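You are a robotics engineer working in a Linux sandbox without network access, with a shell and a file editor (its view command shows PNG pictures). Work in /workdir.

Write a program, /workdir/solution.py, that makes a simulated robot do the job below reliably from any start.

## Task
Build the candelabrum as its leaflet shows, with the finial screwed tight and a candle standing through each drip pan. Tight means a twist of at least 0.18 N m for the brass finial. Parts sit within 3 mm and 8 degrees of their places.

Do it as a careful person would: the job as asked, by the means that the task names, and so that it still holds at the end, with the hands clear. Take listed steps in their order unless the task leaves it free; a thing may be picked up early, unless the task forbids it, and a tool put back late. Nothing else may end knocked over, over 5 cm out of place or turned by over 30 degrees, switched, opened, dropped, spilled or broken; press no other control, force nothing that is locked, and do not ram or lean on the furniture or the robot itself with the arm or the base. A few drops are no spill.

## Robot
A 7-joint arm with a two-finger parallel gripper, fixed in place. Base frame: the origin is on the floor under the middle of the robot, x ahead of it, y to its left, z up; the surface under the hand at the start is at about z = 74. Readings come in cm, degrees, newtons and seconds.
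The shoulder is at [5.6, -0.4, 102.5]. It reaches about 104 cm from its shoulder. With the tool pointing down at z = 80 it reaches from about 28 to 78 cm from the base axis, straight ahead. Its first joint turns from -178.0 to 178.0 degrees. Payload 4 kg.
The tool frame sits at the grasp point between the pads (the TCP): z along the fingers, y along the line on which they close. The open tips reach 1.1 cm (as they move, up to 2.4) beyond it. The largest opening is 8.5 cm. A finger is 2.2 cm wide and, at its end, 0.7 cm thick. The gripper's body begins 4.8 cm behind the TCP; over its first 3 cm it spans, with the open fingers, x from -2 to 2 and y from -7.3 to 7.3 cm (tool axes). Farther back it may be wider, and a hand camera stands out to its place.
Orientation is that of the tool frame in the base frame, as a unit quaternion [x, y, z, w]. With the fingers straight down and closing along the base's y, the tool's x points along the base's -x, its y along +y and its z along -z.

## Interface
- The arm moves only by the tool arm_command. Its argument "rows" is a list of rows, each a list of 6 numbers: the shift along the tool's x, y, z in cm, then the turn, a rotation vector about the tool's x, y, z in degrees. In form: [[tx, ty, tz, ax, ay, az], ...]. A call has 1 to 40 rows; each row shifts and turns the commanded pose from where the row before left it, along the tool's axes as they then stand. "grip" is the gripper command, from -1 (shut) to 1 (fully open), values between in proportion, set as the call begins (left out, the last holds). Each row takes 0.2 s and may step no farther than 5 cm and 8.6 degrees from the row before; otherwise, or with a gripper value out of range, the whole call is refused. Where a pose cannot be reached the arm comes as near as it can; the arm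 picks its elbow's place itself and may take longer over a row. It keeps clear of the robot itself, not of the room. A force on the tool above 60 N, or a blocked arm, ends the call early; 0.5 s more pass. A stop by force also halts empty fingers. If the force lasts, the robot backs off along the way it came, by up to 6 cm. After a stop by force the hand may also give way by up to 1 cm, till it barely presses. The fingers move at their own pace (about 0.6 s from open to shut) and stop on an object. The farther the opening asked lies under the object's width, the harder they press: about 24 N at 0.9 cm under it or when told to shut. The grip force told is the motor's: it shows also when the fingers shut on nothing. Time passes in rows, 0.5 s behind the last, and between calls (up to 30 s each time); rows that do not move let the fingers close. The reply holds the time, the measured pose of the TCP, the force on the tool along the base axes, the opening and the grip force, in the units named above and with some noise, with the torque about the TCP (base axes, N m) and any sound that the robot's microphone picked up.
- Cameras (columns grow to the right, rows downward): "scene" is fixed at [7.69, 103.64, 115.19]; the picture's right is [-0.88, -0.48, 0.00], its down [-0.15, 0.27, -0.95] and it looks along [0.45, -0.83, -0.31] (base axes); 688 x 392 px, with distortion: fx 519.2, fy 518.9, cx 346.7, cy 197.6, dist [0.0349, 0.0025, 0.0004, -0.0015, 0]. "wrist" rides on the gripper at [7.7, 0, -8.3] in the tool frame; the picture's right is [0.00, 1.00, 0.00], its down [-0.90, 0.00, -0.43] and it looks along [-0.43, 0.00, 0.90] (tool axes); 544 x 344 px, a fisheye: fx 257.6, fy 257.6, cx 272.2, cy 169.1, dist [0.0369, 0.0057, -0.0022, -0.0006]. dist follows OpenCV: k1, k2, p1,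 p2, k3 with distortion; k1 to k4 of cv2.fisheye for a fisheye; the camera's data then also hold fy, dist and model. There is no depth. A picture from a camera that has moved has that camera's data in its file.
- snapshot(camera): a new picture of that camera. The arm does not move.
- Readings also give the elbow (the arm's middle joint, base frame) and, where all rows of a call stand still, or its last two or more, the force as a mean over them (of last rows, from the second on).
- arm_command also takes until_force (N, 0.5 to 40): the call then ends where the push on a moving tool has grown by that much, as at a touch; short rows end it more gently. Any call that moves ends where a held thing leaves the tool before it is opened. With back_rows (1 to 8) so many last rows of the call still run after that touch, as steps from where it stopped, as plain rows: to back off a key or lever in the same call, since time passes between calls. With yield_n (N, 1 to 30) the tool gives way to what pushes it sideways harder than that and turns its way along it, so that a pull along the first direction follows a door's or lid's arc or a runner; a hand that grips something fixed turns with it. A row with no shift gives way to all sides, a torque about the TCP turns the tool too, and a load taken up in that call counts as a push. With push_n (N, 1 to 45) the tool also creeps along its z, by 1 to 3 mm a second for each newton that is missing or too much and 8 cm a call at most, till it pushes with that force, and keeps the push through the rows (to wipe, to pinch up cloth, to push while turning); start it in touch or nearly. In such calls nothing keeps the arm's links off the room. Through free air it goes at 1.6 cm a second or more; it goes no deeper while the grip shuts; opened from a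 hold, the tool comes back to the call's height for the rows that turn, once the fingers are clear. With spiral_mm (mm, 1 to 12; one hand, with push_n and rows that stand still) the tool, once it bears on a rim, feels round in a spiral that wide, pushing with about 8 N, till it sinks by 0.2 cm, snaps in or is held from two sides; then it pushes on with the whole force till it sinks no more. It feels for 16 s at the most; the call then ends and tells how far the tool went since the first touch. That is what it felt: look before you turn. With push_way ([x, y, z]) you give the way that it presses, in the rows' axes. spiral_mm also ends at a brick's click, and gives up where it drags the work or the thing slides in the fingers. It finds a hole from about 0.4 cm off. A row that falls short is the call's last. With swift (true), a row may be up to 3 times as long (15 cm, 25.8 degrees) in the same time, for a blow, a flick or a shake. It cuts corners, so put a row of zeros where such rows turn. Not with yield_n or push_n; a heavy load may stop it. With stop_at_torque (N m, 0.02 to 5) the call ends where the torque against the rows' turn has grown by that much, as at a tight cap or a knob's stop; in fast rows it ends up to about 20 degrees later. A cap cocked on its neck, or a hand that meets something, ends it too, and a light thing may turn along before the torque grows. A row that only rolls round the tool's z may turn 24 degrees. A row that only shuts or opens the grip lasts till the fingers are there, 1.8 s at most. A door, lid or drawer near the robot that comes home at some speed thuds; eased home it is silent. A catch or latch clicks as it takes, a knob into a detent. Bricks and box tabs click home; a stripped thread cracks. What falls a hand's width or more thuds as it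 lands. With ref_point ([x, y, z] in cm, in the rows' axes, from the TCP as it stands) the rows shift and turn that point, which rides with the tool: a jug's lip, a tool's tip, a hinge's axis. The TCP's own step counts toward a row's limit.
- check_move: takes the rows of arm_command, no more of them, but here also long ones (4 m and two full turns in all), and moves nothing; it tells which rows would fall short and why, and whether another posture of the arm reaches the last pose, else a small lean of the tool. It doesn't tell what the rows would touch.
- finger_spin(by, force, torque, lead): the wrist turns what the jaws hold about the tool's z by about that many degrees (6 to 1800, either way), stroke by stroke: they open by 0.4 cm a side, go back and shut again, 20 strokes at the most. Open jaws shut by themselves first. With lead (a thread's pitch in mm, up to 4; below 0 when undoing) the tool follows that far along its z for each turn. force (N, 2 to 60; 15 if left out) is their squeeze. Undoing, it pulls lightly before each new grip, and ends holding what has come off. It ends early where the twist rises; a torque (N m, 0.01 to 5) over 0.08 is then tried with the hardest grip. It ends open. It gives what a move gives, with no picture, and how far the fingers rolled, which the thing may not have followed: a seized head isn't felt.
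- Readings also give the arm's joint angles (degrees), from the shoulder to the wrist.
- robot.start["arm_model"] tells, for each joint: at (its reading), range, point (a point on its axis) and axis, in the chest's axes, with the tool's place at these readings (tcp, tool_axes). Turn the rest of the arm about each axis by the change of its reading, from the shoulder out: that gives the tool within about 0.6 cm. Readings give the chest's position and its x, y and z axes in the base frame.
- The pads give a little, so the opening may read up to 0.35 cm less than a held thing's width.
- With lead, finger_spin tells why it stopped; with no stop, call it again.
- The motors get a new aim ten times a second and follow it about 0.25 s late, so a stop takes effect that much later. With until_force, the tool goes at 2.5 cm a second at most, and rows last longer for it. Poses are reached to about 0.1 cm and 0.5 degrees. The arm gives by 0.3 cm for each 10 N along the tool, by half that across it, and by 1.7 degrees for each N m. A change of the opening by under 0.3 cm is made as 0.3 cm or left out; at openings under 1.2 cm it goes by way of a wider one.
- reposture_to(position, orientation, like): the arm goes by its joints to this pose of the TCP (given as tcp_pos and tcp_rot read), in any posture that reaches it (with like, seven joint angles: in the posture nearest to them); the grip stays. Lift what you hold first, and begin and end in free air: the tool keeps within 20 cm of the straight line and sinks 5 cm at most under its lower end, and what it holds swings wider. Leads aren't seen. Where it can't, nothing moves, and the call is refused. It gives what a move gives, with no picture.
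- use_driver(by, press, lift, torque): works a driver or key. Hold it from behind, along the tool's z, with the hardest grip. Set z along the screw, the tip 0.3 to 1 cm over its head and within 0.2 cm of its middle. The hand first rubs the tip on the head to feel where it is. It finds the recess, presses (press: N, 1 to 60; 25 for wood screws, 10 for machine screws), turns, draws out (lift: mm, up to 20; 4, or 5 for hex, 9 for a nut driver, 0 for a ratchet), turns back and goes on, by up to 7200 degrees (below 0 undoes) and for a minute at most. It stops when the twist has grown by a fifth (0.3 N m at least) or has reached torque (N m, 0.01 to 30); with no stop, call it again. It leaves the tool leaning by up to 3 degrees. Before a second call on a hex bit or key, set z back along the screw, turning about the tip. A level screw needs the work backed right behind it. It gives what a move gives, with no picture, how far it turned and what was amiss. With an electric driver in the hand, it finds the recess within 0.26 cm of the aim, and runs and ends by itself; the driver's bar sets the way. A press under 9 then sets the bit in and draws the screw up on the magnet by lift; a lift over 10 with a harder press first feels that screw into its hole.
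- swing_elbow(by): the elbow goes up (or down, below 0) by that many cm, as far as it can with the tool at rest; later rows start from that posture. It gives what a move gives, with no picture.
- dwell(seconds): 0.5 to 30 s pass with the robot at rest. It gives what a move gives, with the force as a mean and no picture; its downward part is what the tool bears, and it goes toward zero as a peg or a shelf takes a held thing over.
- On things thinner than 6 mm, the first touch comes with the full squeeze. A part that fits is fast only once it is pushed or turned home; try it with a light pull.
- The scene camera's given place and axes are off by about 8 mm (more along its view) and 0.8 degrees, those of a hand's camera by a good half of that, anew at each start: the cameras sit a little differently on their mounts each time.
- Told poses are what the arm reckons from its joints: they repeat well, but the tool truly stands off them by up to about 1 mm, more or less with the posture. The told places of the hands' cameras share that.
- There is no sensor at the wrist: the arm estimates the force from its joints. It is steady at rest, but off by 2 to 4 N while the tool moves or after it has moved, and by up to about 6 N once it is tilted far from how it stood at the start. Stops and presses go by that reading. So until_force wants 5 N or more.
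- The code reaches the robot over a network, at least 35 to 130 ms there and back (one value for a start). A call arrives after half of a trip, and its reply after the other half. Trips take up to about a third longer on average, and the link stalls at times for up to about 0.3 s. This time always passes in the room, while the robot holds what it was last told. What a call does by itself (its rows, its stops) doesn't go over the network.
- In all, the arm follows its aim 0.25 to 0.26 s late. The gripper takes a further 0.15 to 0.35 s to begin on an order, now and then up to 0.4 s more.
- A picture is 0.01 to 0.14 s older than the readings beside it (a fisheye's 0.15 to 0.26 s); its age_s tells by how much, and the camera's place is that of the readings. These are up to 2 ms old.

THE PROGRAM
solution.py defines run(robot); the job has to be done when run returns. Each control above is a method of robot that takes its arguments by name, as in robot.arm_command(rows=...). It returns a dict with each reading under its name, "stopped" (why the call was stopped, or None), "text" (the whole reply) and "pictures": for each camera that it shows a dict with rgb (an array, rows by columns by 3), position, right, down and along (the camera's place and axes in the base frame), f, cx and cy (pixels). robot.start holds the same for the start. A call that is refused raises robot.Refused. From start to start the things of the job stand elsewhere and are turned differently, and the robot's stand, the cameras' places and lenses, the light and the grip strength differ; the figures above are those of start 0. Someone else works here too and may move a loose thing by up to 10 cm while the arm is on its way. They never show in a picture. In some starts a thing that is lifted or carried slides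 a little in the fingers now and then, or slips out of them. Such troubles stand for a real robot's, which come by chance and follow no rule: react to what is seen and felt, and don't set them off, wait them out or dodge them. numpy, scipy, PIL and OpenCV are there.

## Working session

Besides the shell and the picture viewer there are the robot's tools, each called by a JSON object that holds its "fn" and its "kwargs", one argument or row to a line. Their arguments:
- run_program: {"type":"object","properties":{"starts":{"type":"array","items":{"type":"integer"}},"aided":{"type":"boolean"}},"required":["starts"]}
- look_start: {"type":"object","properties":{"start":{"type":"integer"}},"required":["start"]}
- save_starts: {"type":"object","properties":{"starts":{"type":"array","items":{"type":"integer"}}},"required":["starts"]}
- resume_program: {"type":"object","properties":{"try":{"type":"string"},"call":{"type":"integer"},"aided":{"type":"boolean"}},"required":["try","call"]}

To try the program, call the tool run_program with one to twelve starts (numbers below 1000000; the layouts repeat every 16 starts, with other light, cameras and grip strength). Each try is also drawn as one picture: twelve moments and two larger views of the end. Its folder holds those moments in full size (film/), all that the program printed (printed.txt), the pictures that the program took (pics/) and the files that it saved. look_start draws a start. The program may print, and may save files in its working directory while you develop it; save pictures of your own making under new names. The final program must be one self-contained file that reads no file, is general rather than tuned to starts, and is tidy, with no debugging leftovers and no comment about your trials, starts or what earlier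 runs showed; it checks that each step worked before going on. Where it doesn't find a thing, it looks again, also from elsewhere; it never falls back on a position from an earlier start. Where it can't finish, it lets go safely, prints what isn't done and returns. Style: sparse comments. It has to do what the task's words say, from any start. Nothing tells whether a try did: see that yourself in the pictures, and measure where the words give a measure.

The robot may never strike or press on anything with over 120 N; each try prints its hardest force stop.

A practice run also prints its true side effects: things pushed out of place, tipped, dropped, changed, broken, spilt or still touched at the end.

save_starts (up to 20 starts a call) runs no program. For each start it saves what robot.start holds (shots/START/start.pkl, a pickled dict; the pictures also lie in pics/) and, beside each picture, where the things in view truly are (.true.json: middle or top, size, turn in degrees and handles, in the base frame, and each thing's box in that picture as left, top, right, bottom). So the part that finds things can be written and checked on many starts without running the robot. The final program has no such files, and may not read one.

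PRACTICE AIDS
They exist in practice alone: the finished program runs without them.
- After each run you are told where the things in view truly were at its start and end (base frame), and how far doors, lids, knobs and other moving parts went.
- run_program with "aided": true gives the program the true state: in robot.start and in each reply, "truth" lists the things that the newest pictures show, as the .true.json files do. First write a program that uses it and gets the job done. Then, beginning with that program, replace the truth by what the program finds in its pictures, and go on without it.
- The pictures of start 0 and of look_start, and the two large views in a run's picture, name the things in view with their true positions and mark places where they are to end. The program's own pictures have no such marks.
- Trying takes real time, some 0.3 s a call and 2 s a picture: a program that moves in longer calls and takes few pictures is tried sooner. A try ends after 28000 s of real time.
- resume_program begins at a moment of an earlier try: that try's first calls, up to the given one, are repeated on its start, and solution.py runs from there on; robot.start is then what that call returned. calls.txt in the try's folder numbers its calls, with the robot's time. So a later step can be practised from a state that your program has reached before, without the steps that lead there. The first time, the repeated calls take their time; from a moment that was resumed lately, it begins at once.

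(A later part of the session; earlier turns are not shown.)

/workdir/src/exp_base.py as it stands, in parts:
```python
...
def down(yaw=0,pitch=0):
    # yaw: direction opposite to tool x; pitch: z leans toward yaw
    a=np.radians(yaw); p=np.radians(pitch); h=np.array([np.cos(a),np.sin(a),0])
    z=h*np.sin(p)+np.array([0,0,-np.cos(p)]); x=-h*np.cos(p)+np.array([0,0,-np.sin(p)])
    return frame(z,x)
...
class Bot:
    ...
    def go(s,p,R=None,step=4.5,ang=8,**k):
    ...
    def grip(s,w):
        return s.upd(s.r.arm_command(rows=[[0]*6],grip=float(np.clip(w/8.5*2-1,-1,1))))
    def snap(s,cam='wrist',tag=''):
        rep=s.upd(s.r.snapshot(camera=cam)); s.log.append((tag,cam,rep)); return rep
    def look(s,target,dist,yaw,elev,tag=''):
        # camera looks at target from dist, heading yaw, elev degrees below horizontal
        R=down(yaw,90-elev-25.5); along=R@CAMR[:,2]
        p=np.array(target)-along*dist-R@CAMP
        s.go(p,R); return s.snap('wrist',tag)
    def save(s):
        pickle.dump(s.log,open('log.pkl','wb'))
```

View /workdir/v/a.png

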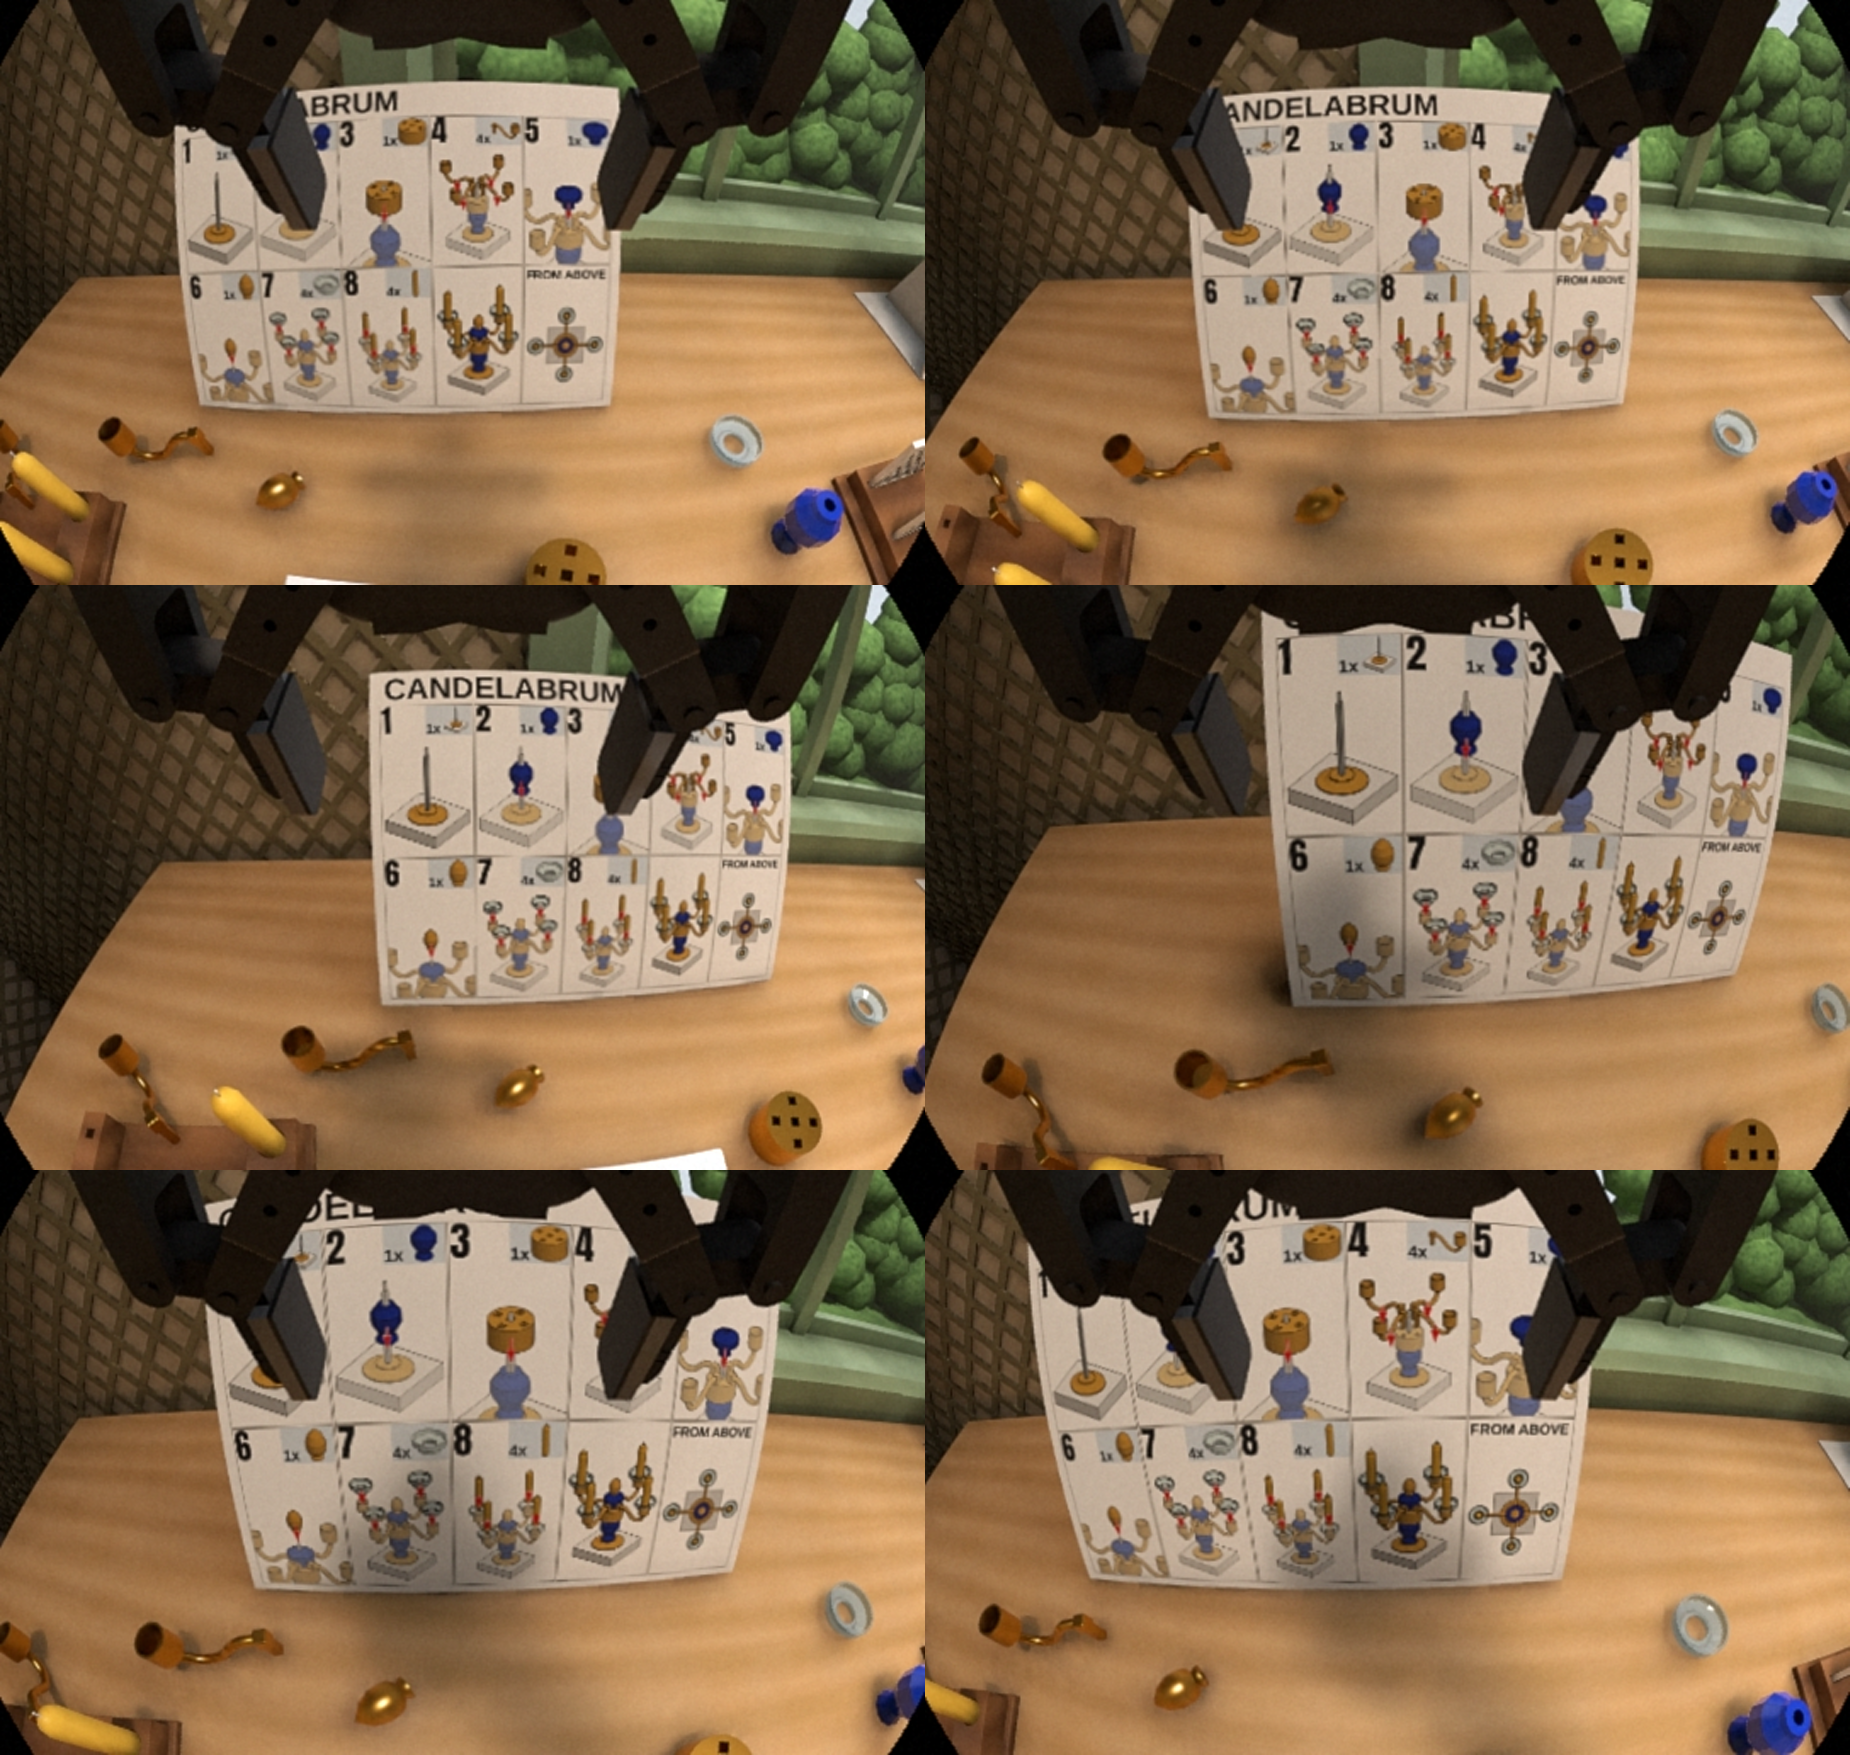

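```bash
cd /workdir && cat > src/e2.py <<'E'
def run(robot):
    b=Bot(robot); sc=robot.start['pictures']['scene']
    P=sc['position']; A=sc['along']; yaw=np.degrees(np.arctan2(A[1],A[0]))
    p=P+A*42+sc['down']*10
    p[2]=max(p[2],92)
    for w in (8.5,3.0):
        b.grip(w)
        for y in (yaw-90,yaw-180):
            b.go(p,down(y,0)); b.snap('scene','grip'); b.snap('wrist','grip')
    b.grip(8.5)
    b.go([48,10,104],down(0,0))
    def views(t,d,lst,tag):
        for yw,el in lst:
            b.look(t,d,yw,el,tag)
        b.go(b.p+[0,0,6])
    views([59.8,9.8,76],16,[(0,90),(0,65),(0,40),(0,20),(-50,40),(-60,65)],'hub')
    views([56.8,27.8,78],18,[(0,65),(0,45),(20,25),(40,40),(0,85)],'stem')
    b.go([50,25,102],down(40,20))
    views([49,42.5,92],16,[(45,65),(45,40),(45,20),(45,5),(90,20),(90,50)],'rod')
    views([49,42.5,80],26,[(70,15),(70,30),(45,35),(20,35)],'base')
    b.go([35,30,102],down(45,10))
    views([28.5,41.2,75],15,[(60,65),(60,80),(60,90),(60,45),(20,65),(110,65),(110,45)],'arm')
    b.go([20,45,100],down(70,10))
    views([4.9,58.9,77],16,[(90,65),(90,85),(90,40),(60,40),(40,30),(130,40)],'arm_up')
    b.go([20,45,102],down(70,10))
    b.save()
E
cat src/exp_base.py src/e2.py > solution.py
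```

```text
(no output)
```

{"fn": "run_program", "kwargs": {
  "starts": [7]
}}

```text
start 7: the program ran to its end; ended at 101 s after 94 calls; force stops 0; side effects: none; picture: runs/003_start7/film.png
truly, at the start (base frame, cm): marble base middle [49.0, 42.5, 83.7], turned -135.0 degrees; blue glass stem middle [56.8, 27.8, 77.3], turned -132.0 degrees; brass arm hub middle [59.8, 9.8, 75.6], turned -14.0 degrees; blue glass crown middle [62.8, 38.0, 76.0], turned -46.0 degrees; brass candle arm middle [4.9, 58.9, 76.7], turned -63.0 degrees; glass drip pan middle [84.6, 27.3, 75.0], turned -175.0 degrees; short yellow candle middle [22.5, 54.4, 80.7], turned -31.0 degrees; brass candle arm middle [15.4, 65.7, 78.5], turned -31.0 degrees; glass drip pan middle [69.3, 32.1, 75.0], turned 34.0 degrees; short yellow candle middle [25.6, 59.5, 80.7], turned -31.0 degrees; brass candle arm middle [38.8, 52.1, 75.1], turned 108.0 degrees; glass drip pan middle [83.7, 48.9, 75.0], turned 169.0 degrees; short yellow candle middle [28.7, 64.7, 80.7], turned -31.0 degrees; brass candle arm middle [28.5, 41.2, 75.1], turned -6.0 degrees; glass drip pan middle [57.8, 52.1, 75.0], turned 160.0 degrees; short yellow candle middle [31.8, 69.8, 80.7], turned -31.0 degrees
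truly, at the end (base frame, cm): marble base middle [47.9, 33.6, 83.7], turned -143.0 degrees; blue glass stem middle [56.8, 27.8, 77.3], turned -132.0 degrees; brass arm hub middle [59.8, 9.8, 75.6], turned -14.0 degrees; blue glass crown middle [62.8, 38.0, 76.0], turned -46.0 degrees; brass candle arm middle [4.9, 58.9, 76.7], turned -63.0 degrees; glass drip pan middle [84.6, 27.3, 75.0], turned -175.0 degrees; short yellow candle middle [22.5, 54.4, 80.7], turned -31.0 degrees; brass candle arm middle [15.4, 65.7, 78.5], turned -31.0 degrees; glass drip pan middle [69.3, 32.1, 75.0], turned 34.0 degrees; short yellow candle middle [25.6, 59.5, 80.7], turned -31.0 degrees; brass candle arm middle [38.8, 52.1, 75.1], turned 108.0 degrees; glass drip pan middle [83.7, 48.9, 75.0], turned 169.0 degrees; short yellow candle middle [28.7, 64.7, 80.7], turned -31.0 degrees; brass candle arm middle [28.5, 41.2, 75.1], turned -6.0 degrees; glass drip pan middle [57.8, 52.1, 75.0], turned 160.0 degrees; short yellow candle middle [31.8, 69.8, 80.7], turned -31.0 degrees
```

```bash
cd /workdir && cat runs/003_start7/printed.txt; cat > src/mont.py <<'E'
import cv2,numpy as np,sys,pickle
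def mont(ims,cols,out,labels=None):
    h=max(i.shape[0] for i in ims); w=max(i.shape[1] for i in ims)
    rows=(len(ims)+cols-1)//cols; M=np.zeros((rows*h,cols*w,3),np.uint8)
    for k,i in enumerate(ims):
        i=np.ascontiguousarray(i).copy()
        if i.ndim==2: i=cv2.cvtColor(i,cv2.COLOR_GRAY2BGR)
        cv2.putText(i,str(labels[k] if labels else k),(3,16),0,0.55,(0,255,255),1)
        M[k//cols*h:k//cols*h+i.shape[0],k%cols*w:k%cols*w+i.shape[1]]=i
    cv2.imwrite(out,M)
E
python3 -c "
import sys; sys.path.insert(0,'src')
from mont import *
L=pickle.load(open('runs/003_start7/log.pkl','rb'))
print([(i,t,r['time']) for i,(t,c,r) in enumerate(L)])
g=[cv2.resize(r['pictures'][c]['rgb'][:,150:550,::-1],None,fx=1.5,fy=1.5) for t,c,r in L if c=='scene']
g=[np.uint8(255*(i/255.)**.55) for i in g]
mont(g,2,'v/a.png')
mont([r['pictures'][c]['rgb'][:,:,::-1] for t,c,r in L[8:29]],4,'v/b.png',list(range(8,29)))
"
```

```text
Traceback (most recent call last):
  File "<string>", line 5, in <module>
    print([(i,t,r['time']) for i,(t,c,r) in enumerate(L)])
                ~^^^^^^^^
KeyError: 'time'
```

View /workdir/v/a.png

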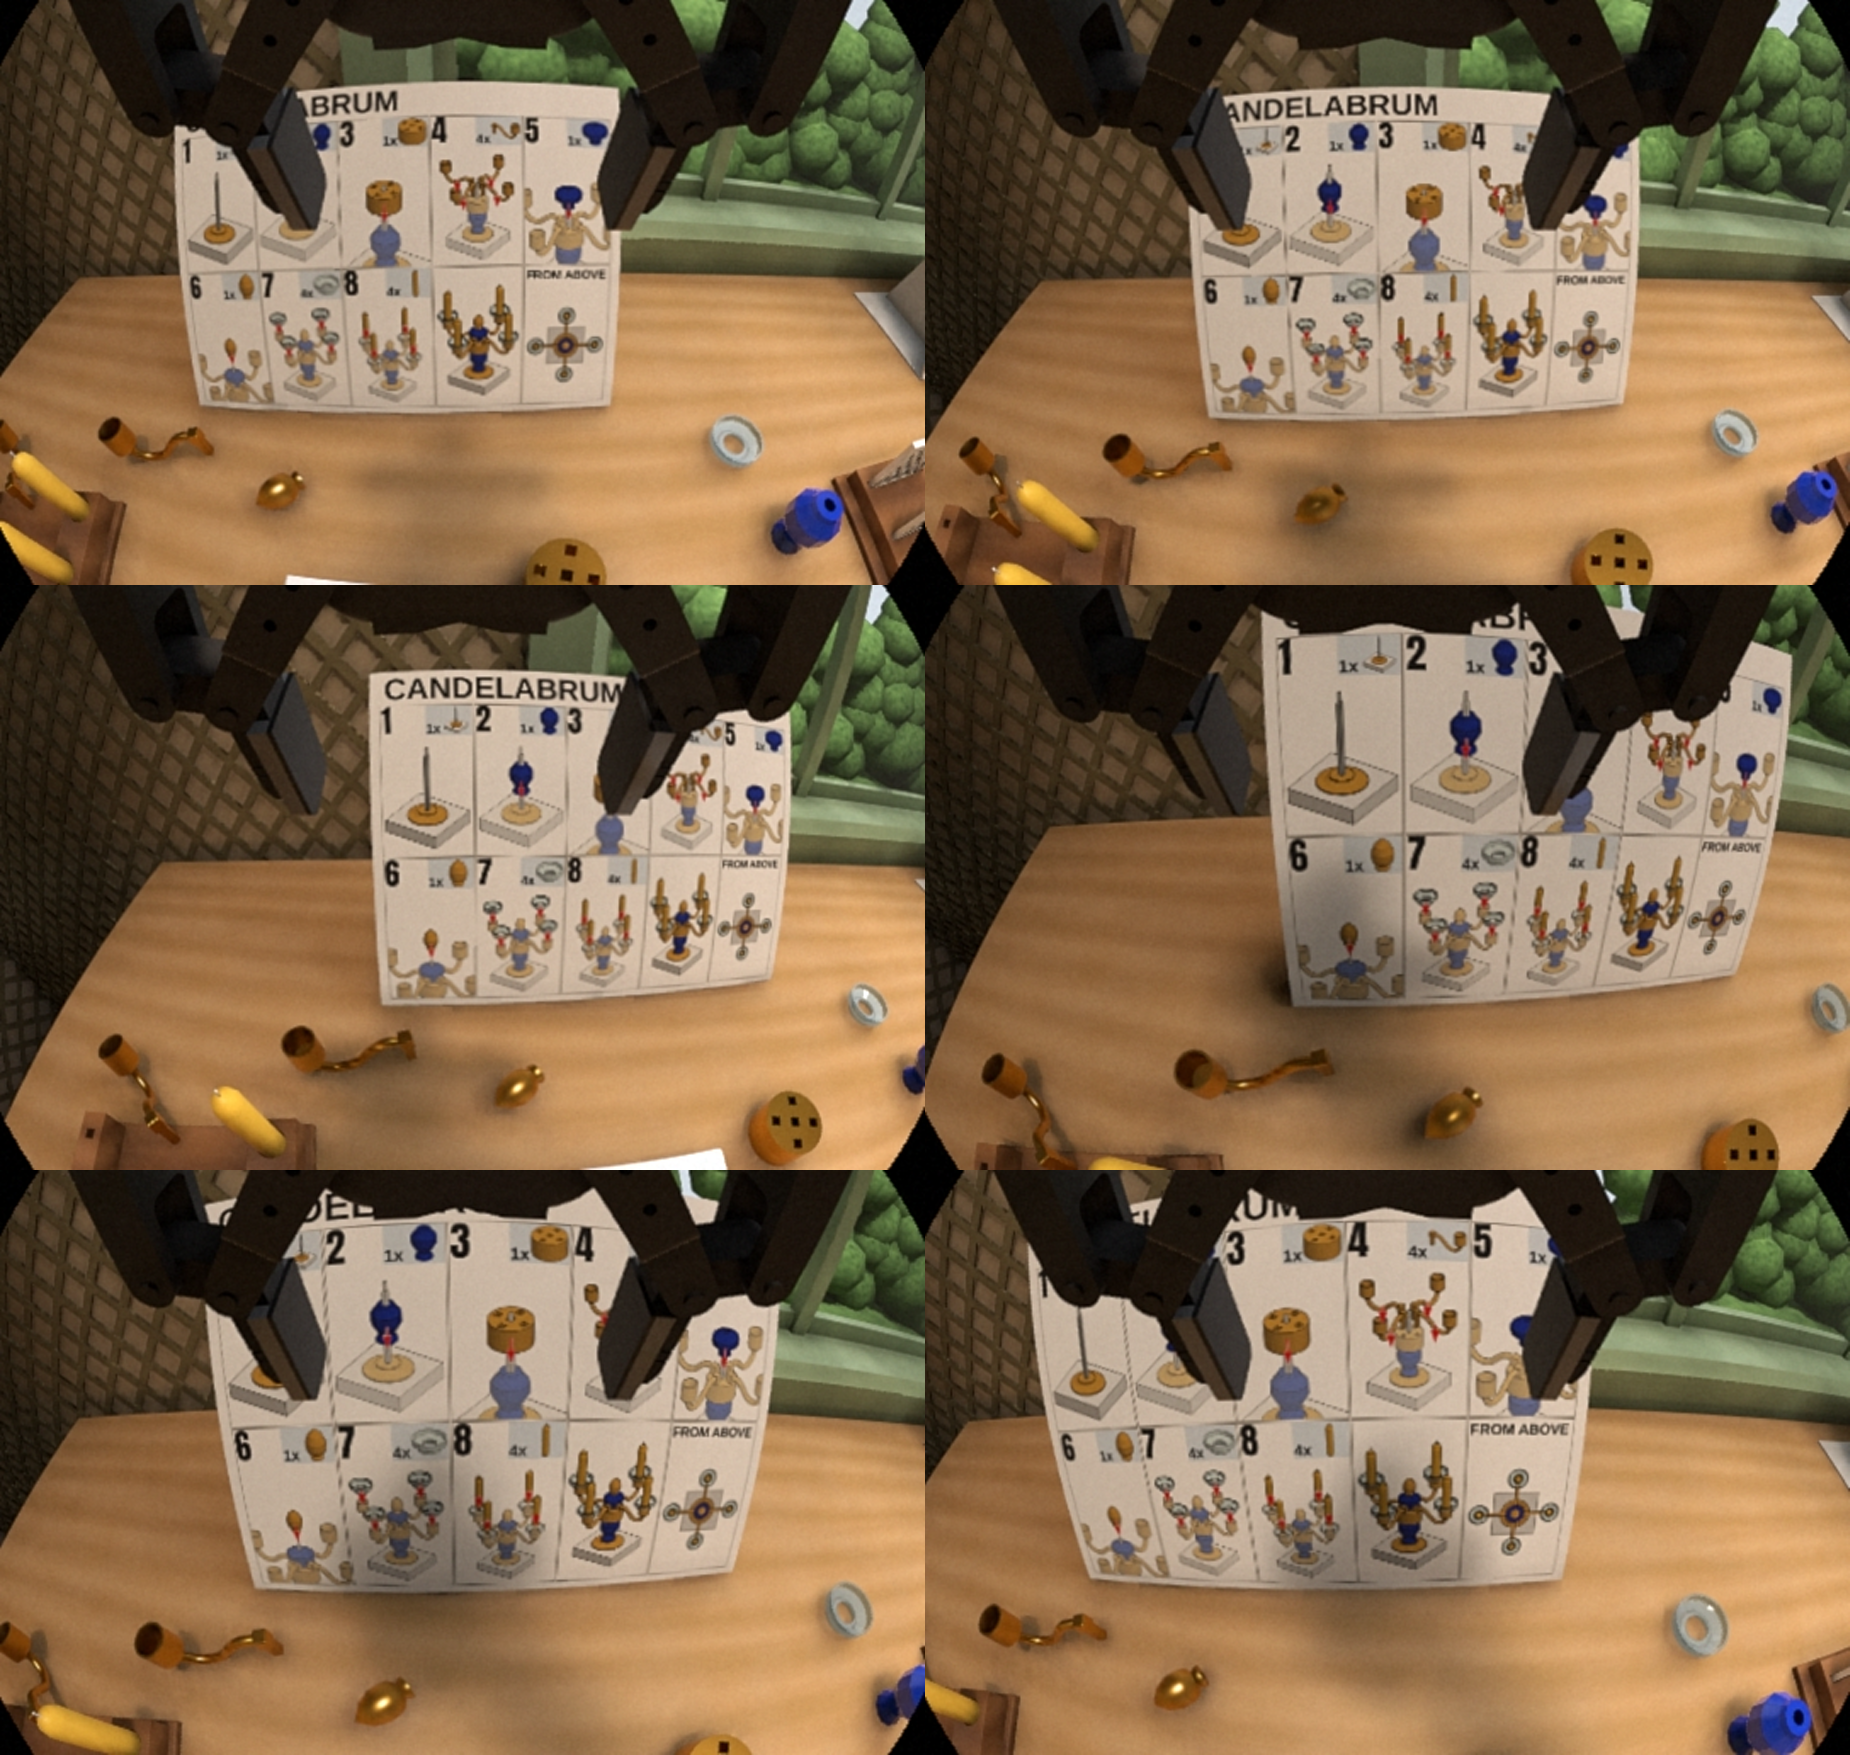

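View /workdir/v/b.png

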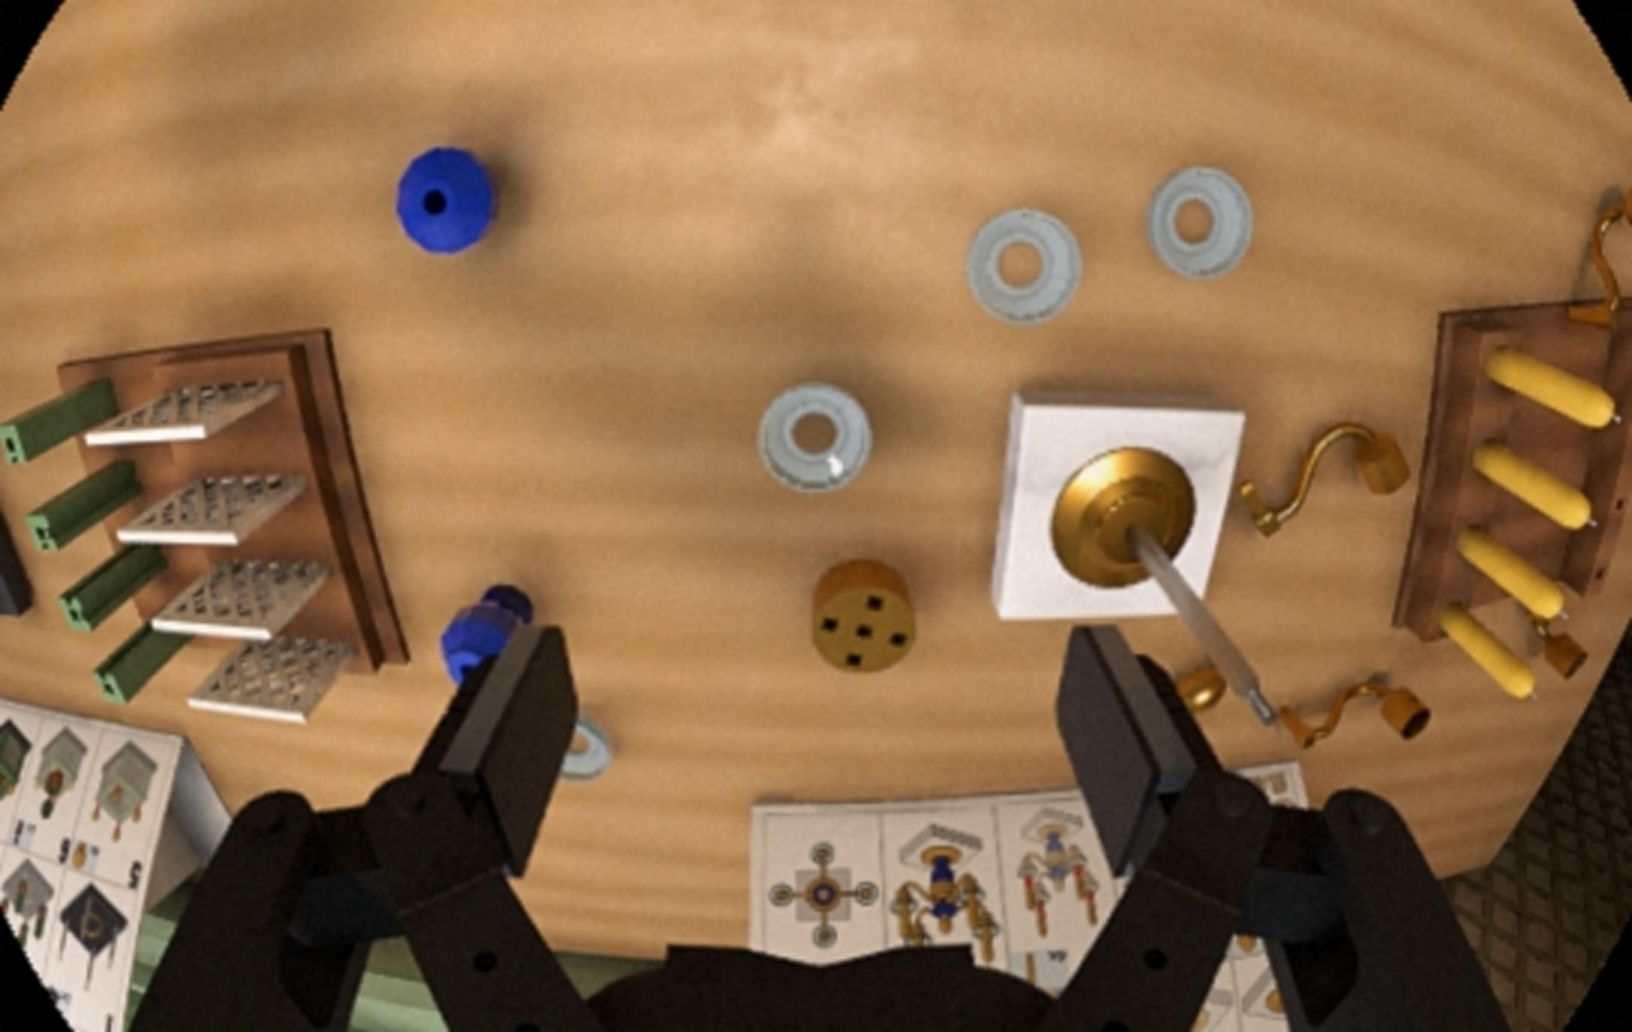

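```bash
cd /workdir && python3 -c "
import sys; sys.path.insert(0,'src')
from mont import *
L=pickle.load(open('runs/003_start7/log.pkl','rb'))
print(L[10][2].keys(), L[10][2]['pictures']['wrist']['position'], L[10][2]['pictures']['wrist']['along'])
g=[cv2.resize(r['pictures'][c]['rgb'][:,170:520,::-1],None,fx=1.2,fy=1.2) for t,c,r in L if c=='scene']
g=[np.uint8(255*(i/255.)**.55) for i in g]
mont(g,4,'v/a.png')
mont([r['pictures'][c]['rgb'][:,100:450,::-1] for t,c,r in L[8:]],6,'v/b.png',list(range(8,60)))
"
```

```text
dict_keys(['stopped', 'text', 'taken', 'pictures']) [47.53  9.73 86.29] [ 0.767   0.0023 -0.6417]
```

View /workdir/v/a.png

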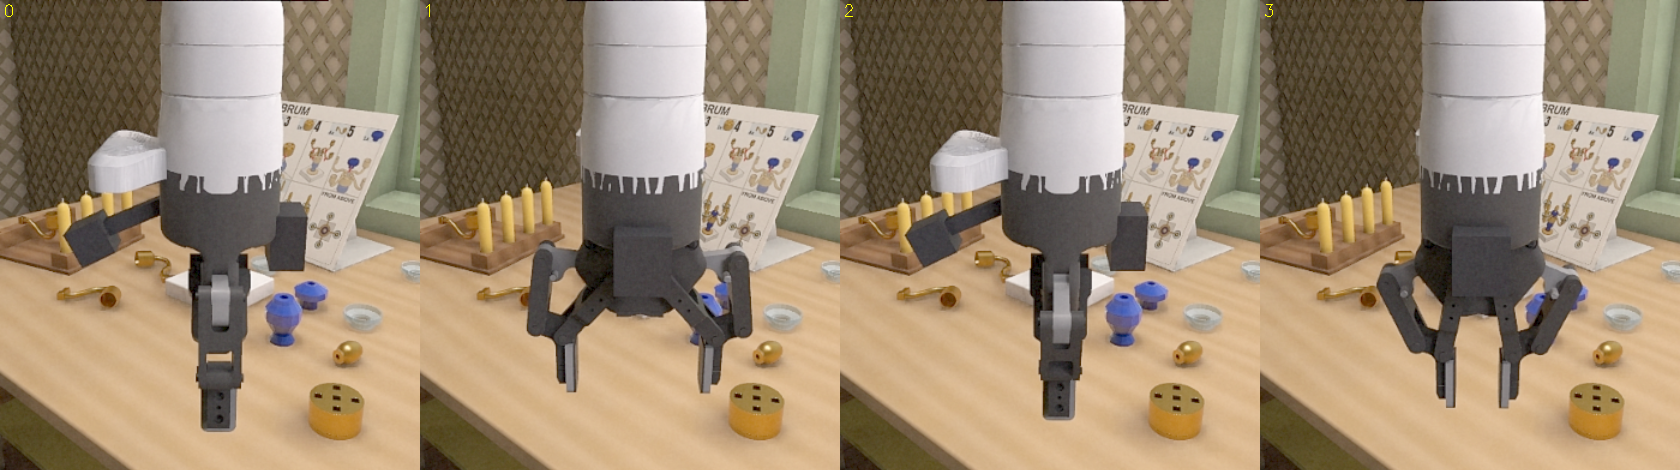

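View /workdir/v/b.png

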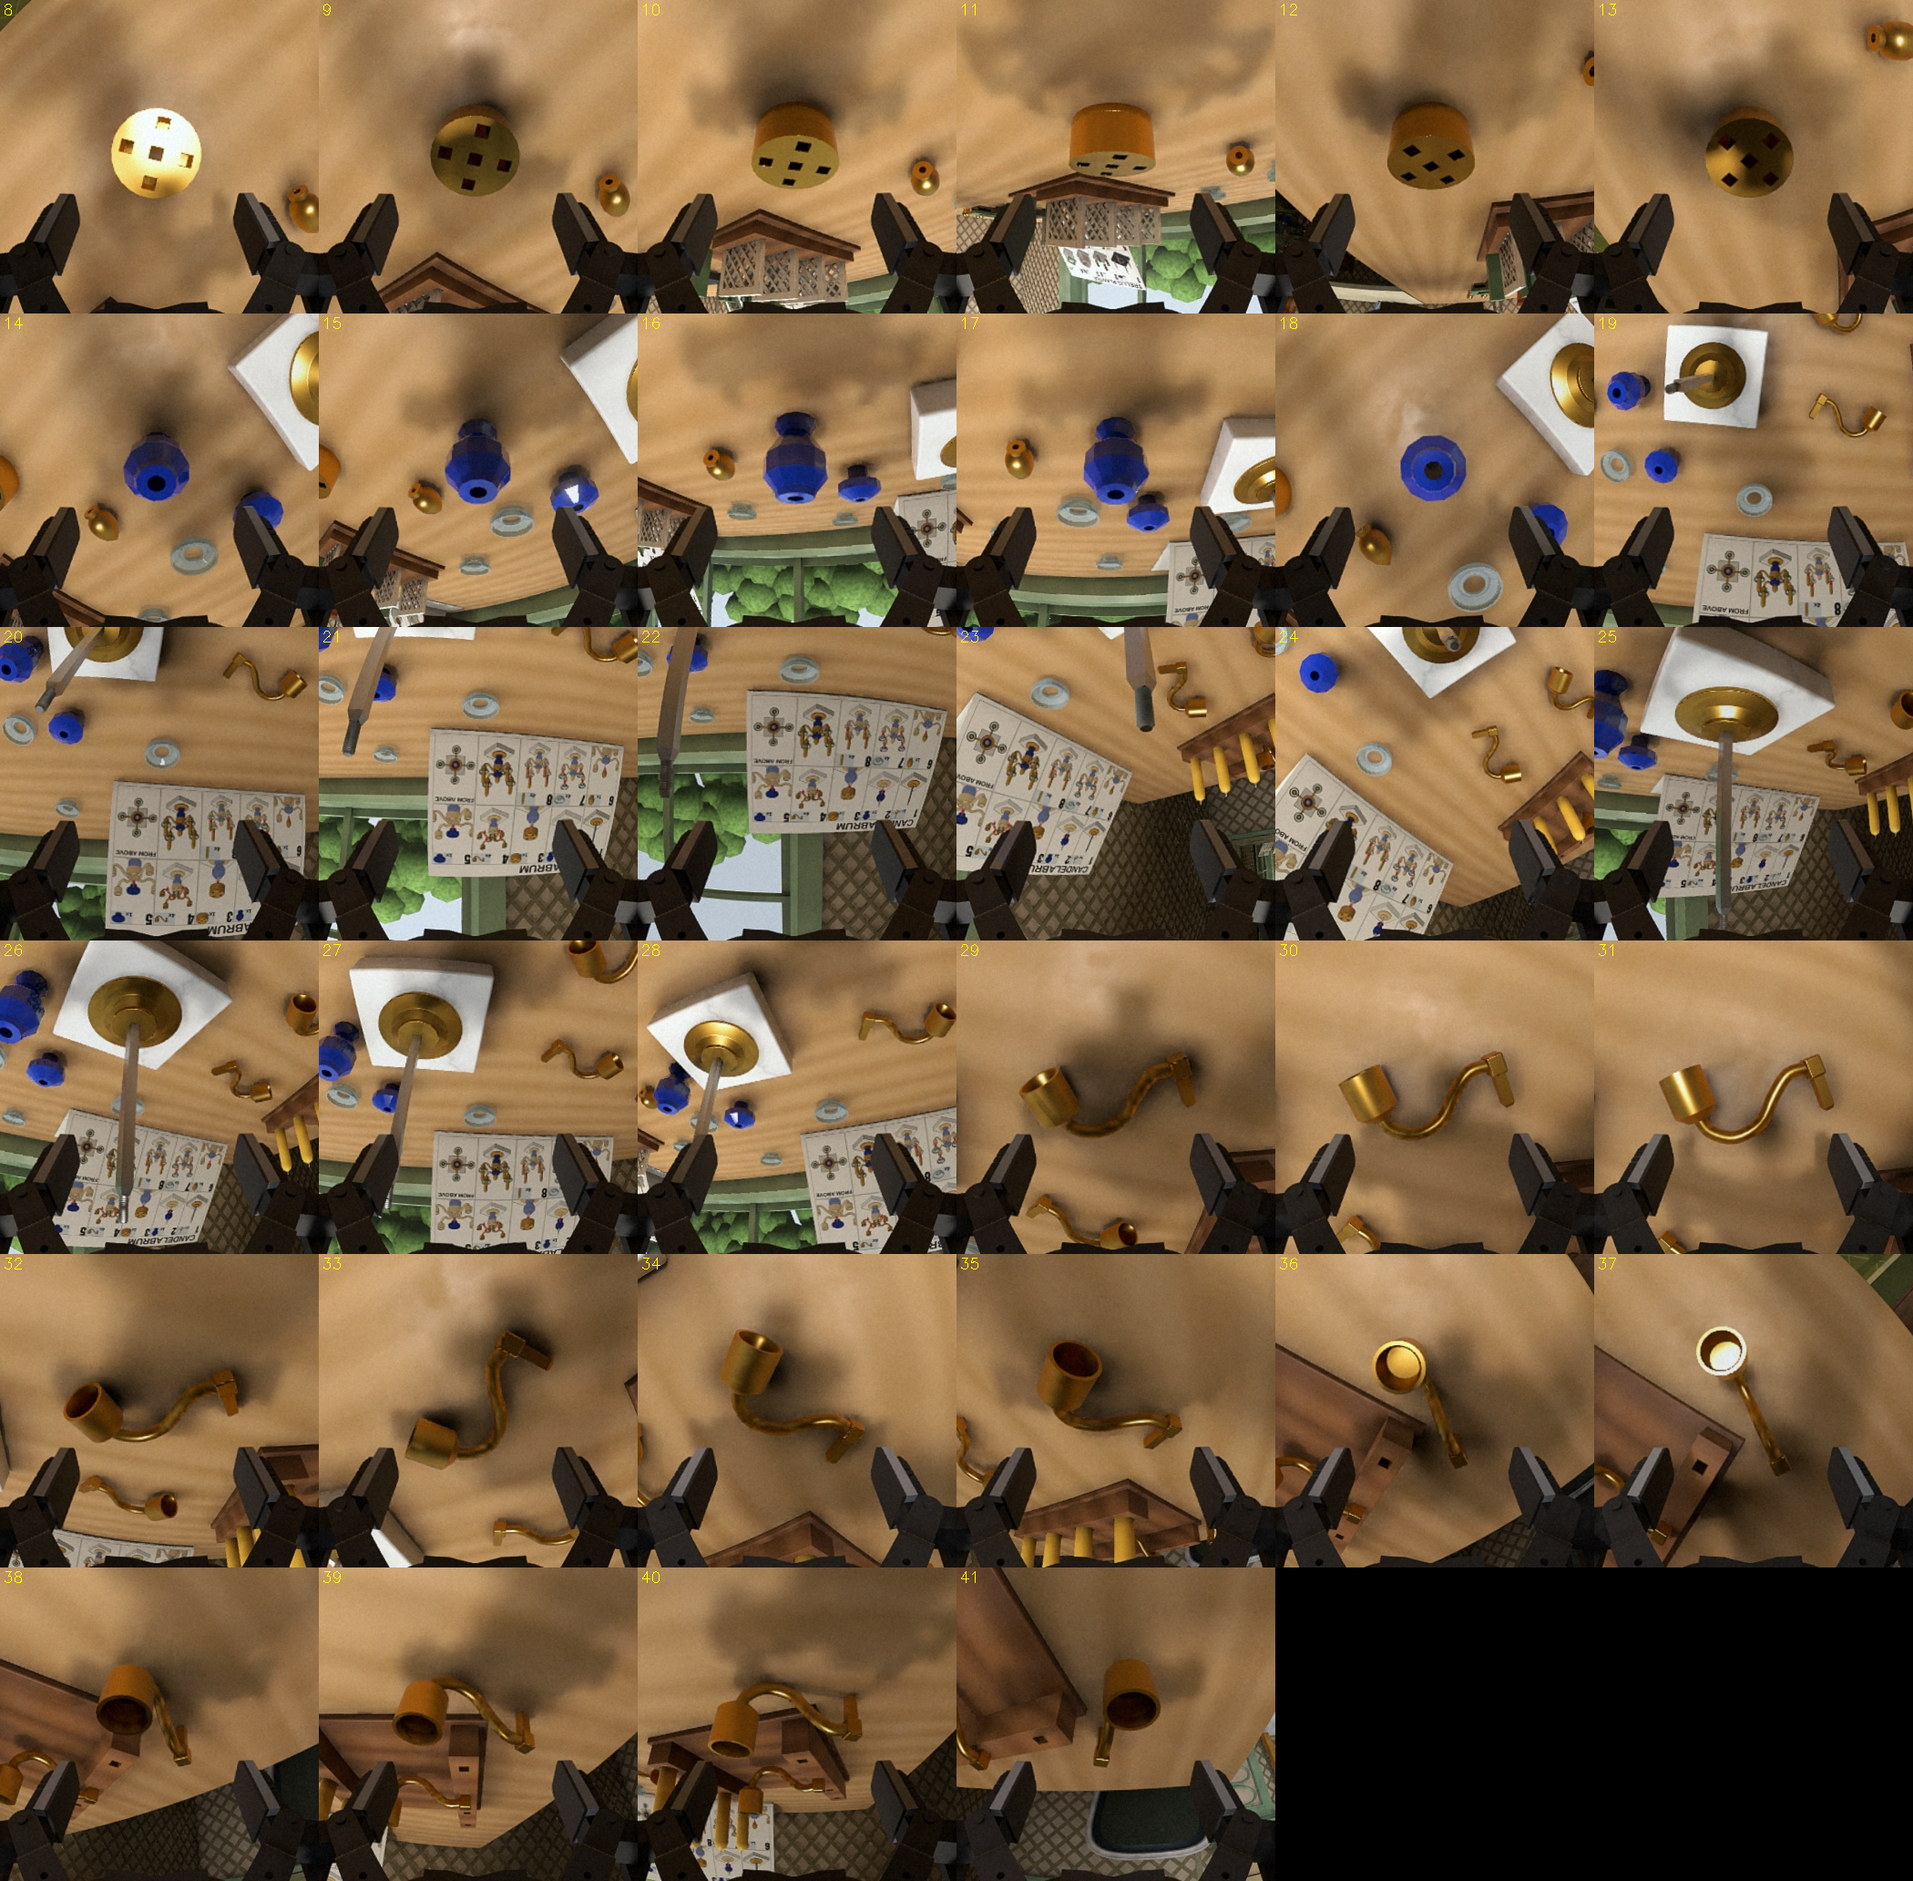

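```bash
cd /workdir && python3 -c "
import sys; sys.path.insert(0,'src')
from mont import *
L=pickle.load(open('runs/003_start7/log.pkl','rb'))
def crop(i,x,y,r,s=None,c='wrist'):
    im=L[i][2]['pictures'][c]['rgb'][:,:,::-1]
    im=cv2.copyMakeBorder(im,100,100,100,100,0)
    a=im[y+100-r:y+100+r,x+100-r:x+100+r]
    return np.uint8(255*(cv2.resize(a,(400,400),interpolation=cv2.INTER_CUBIC)/255.)**.7)
mont([crop(23,305,85,45),crop(22,130,150,50),crop(26,235,280,45),crop(25,245,90,70),crop(8,272,168,60),crop(9,272,168,60),crop(31,335,135,40),crop(31,200,165,55),crop(29,325,155,40),crop(39,360,175,40),crop(14,212,230,30),crop(13,430,45,35),crop(16,275,160,60),crop(16,345,190,35),crop(15,315,230,35),crop(18,320,300,40)],4,'v/a.png')
ims=[]
for s in (0,2,10,9):
    a=cv2.imread(f'shots/{s}/pics/000_wrist.png'); f=cv2.GaussianBlur(a.astype(np.float32),(0,0),0.7)+6
    l=np.log(f); u=l[...,2]-l[...,1]; v=l[...,1]-l[...,0]
    ims+= [a,np.uint8(np.clip(u*300,0,255)),np.uint8(np.clip(v*150+40,0,255))]
mont(ims,3,'v/b.png')
"
```

```text
(no output)
```

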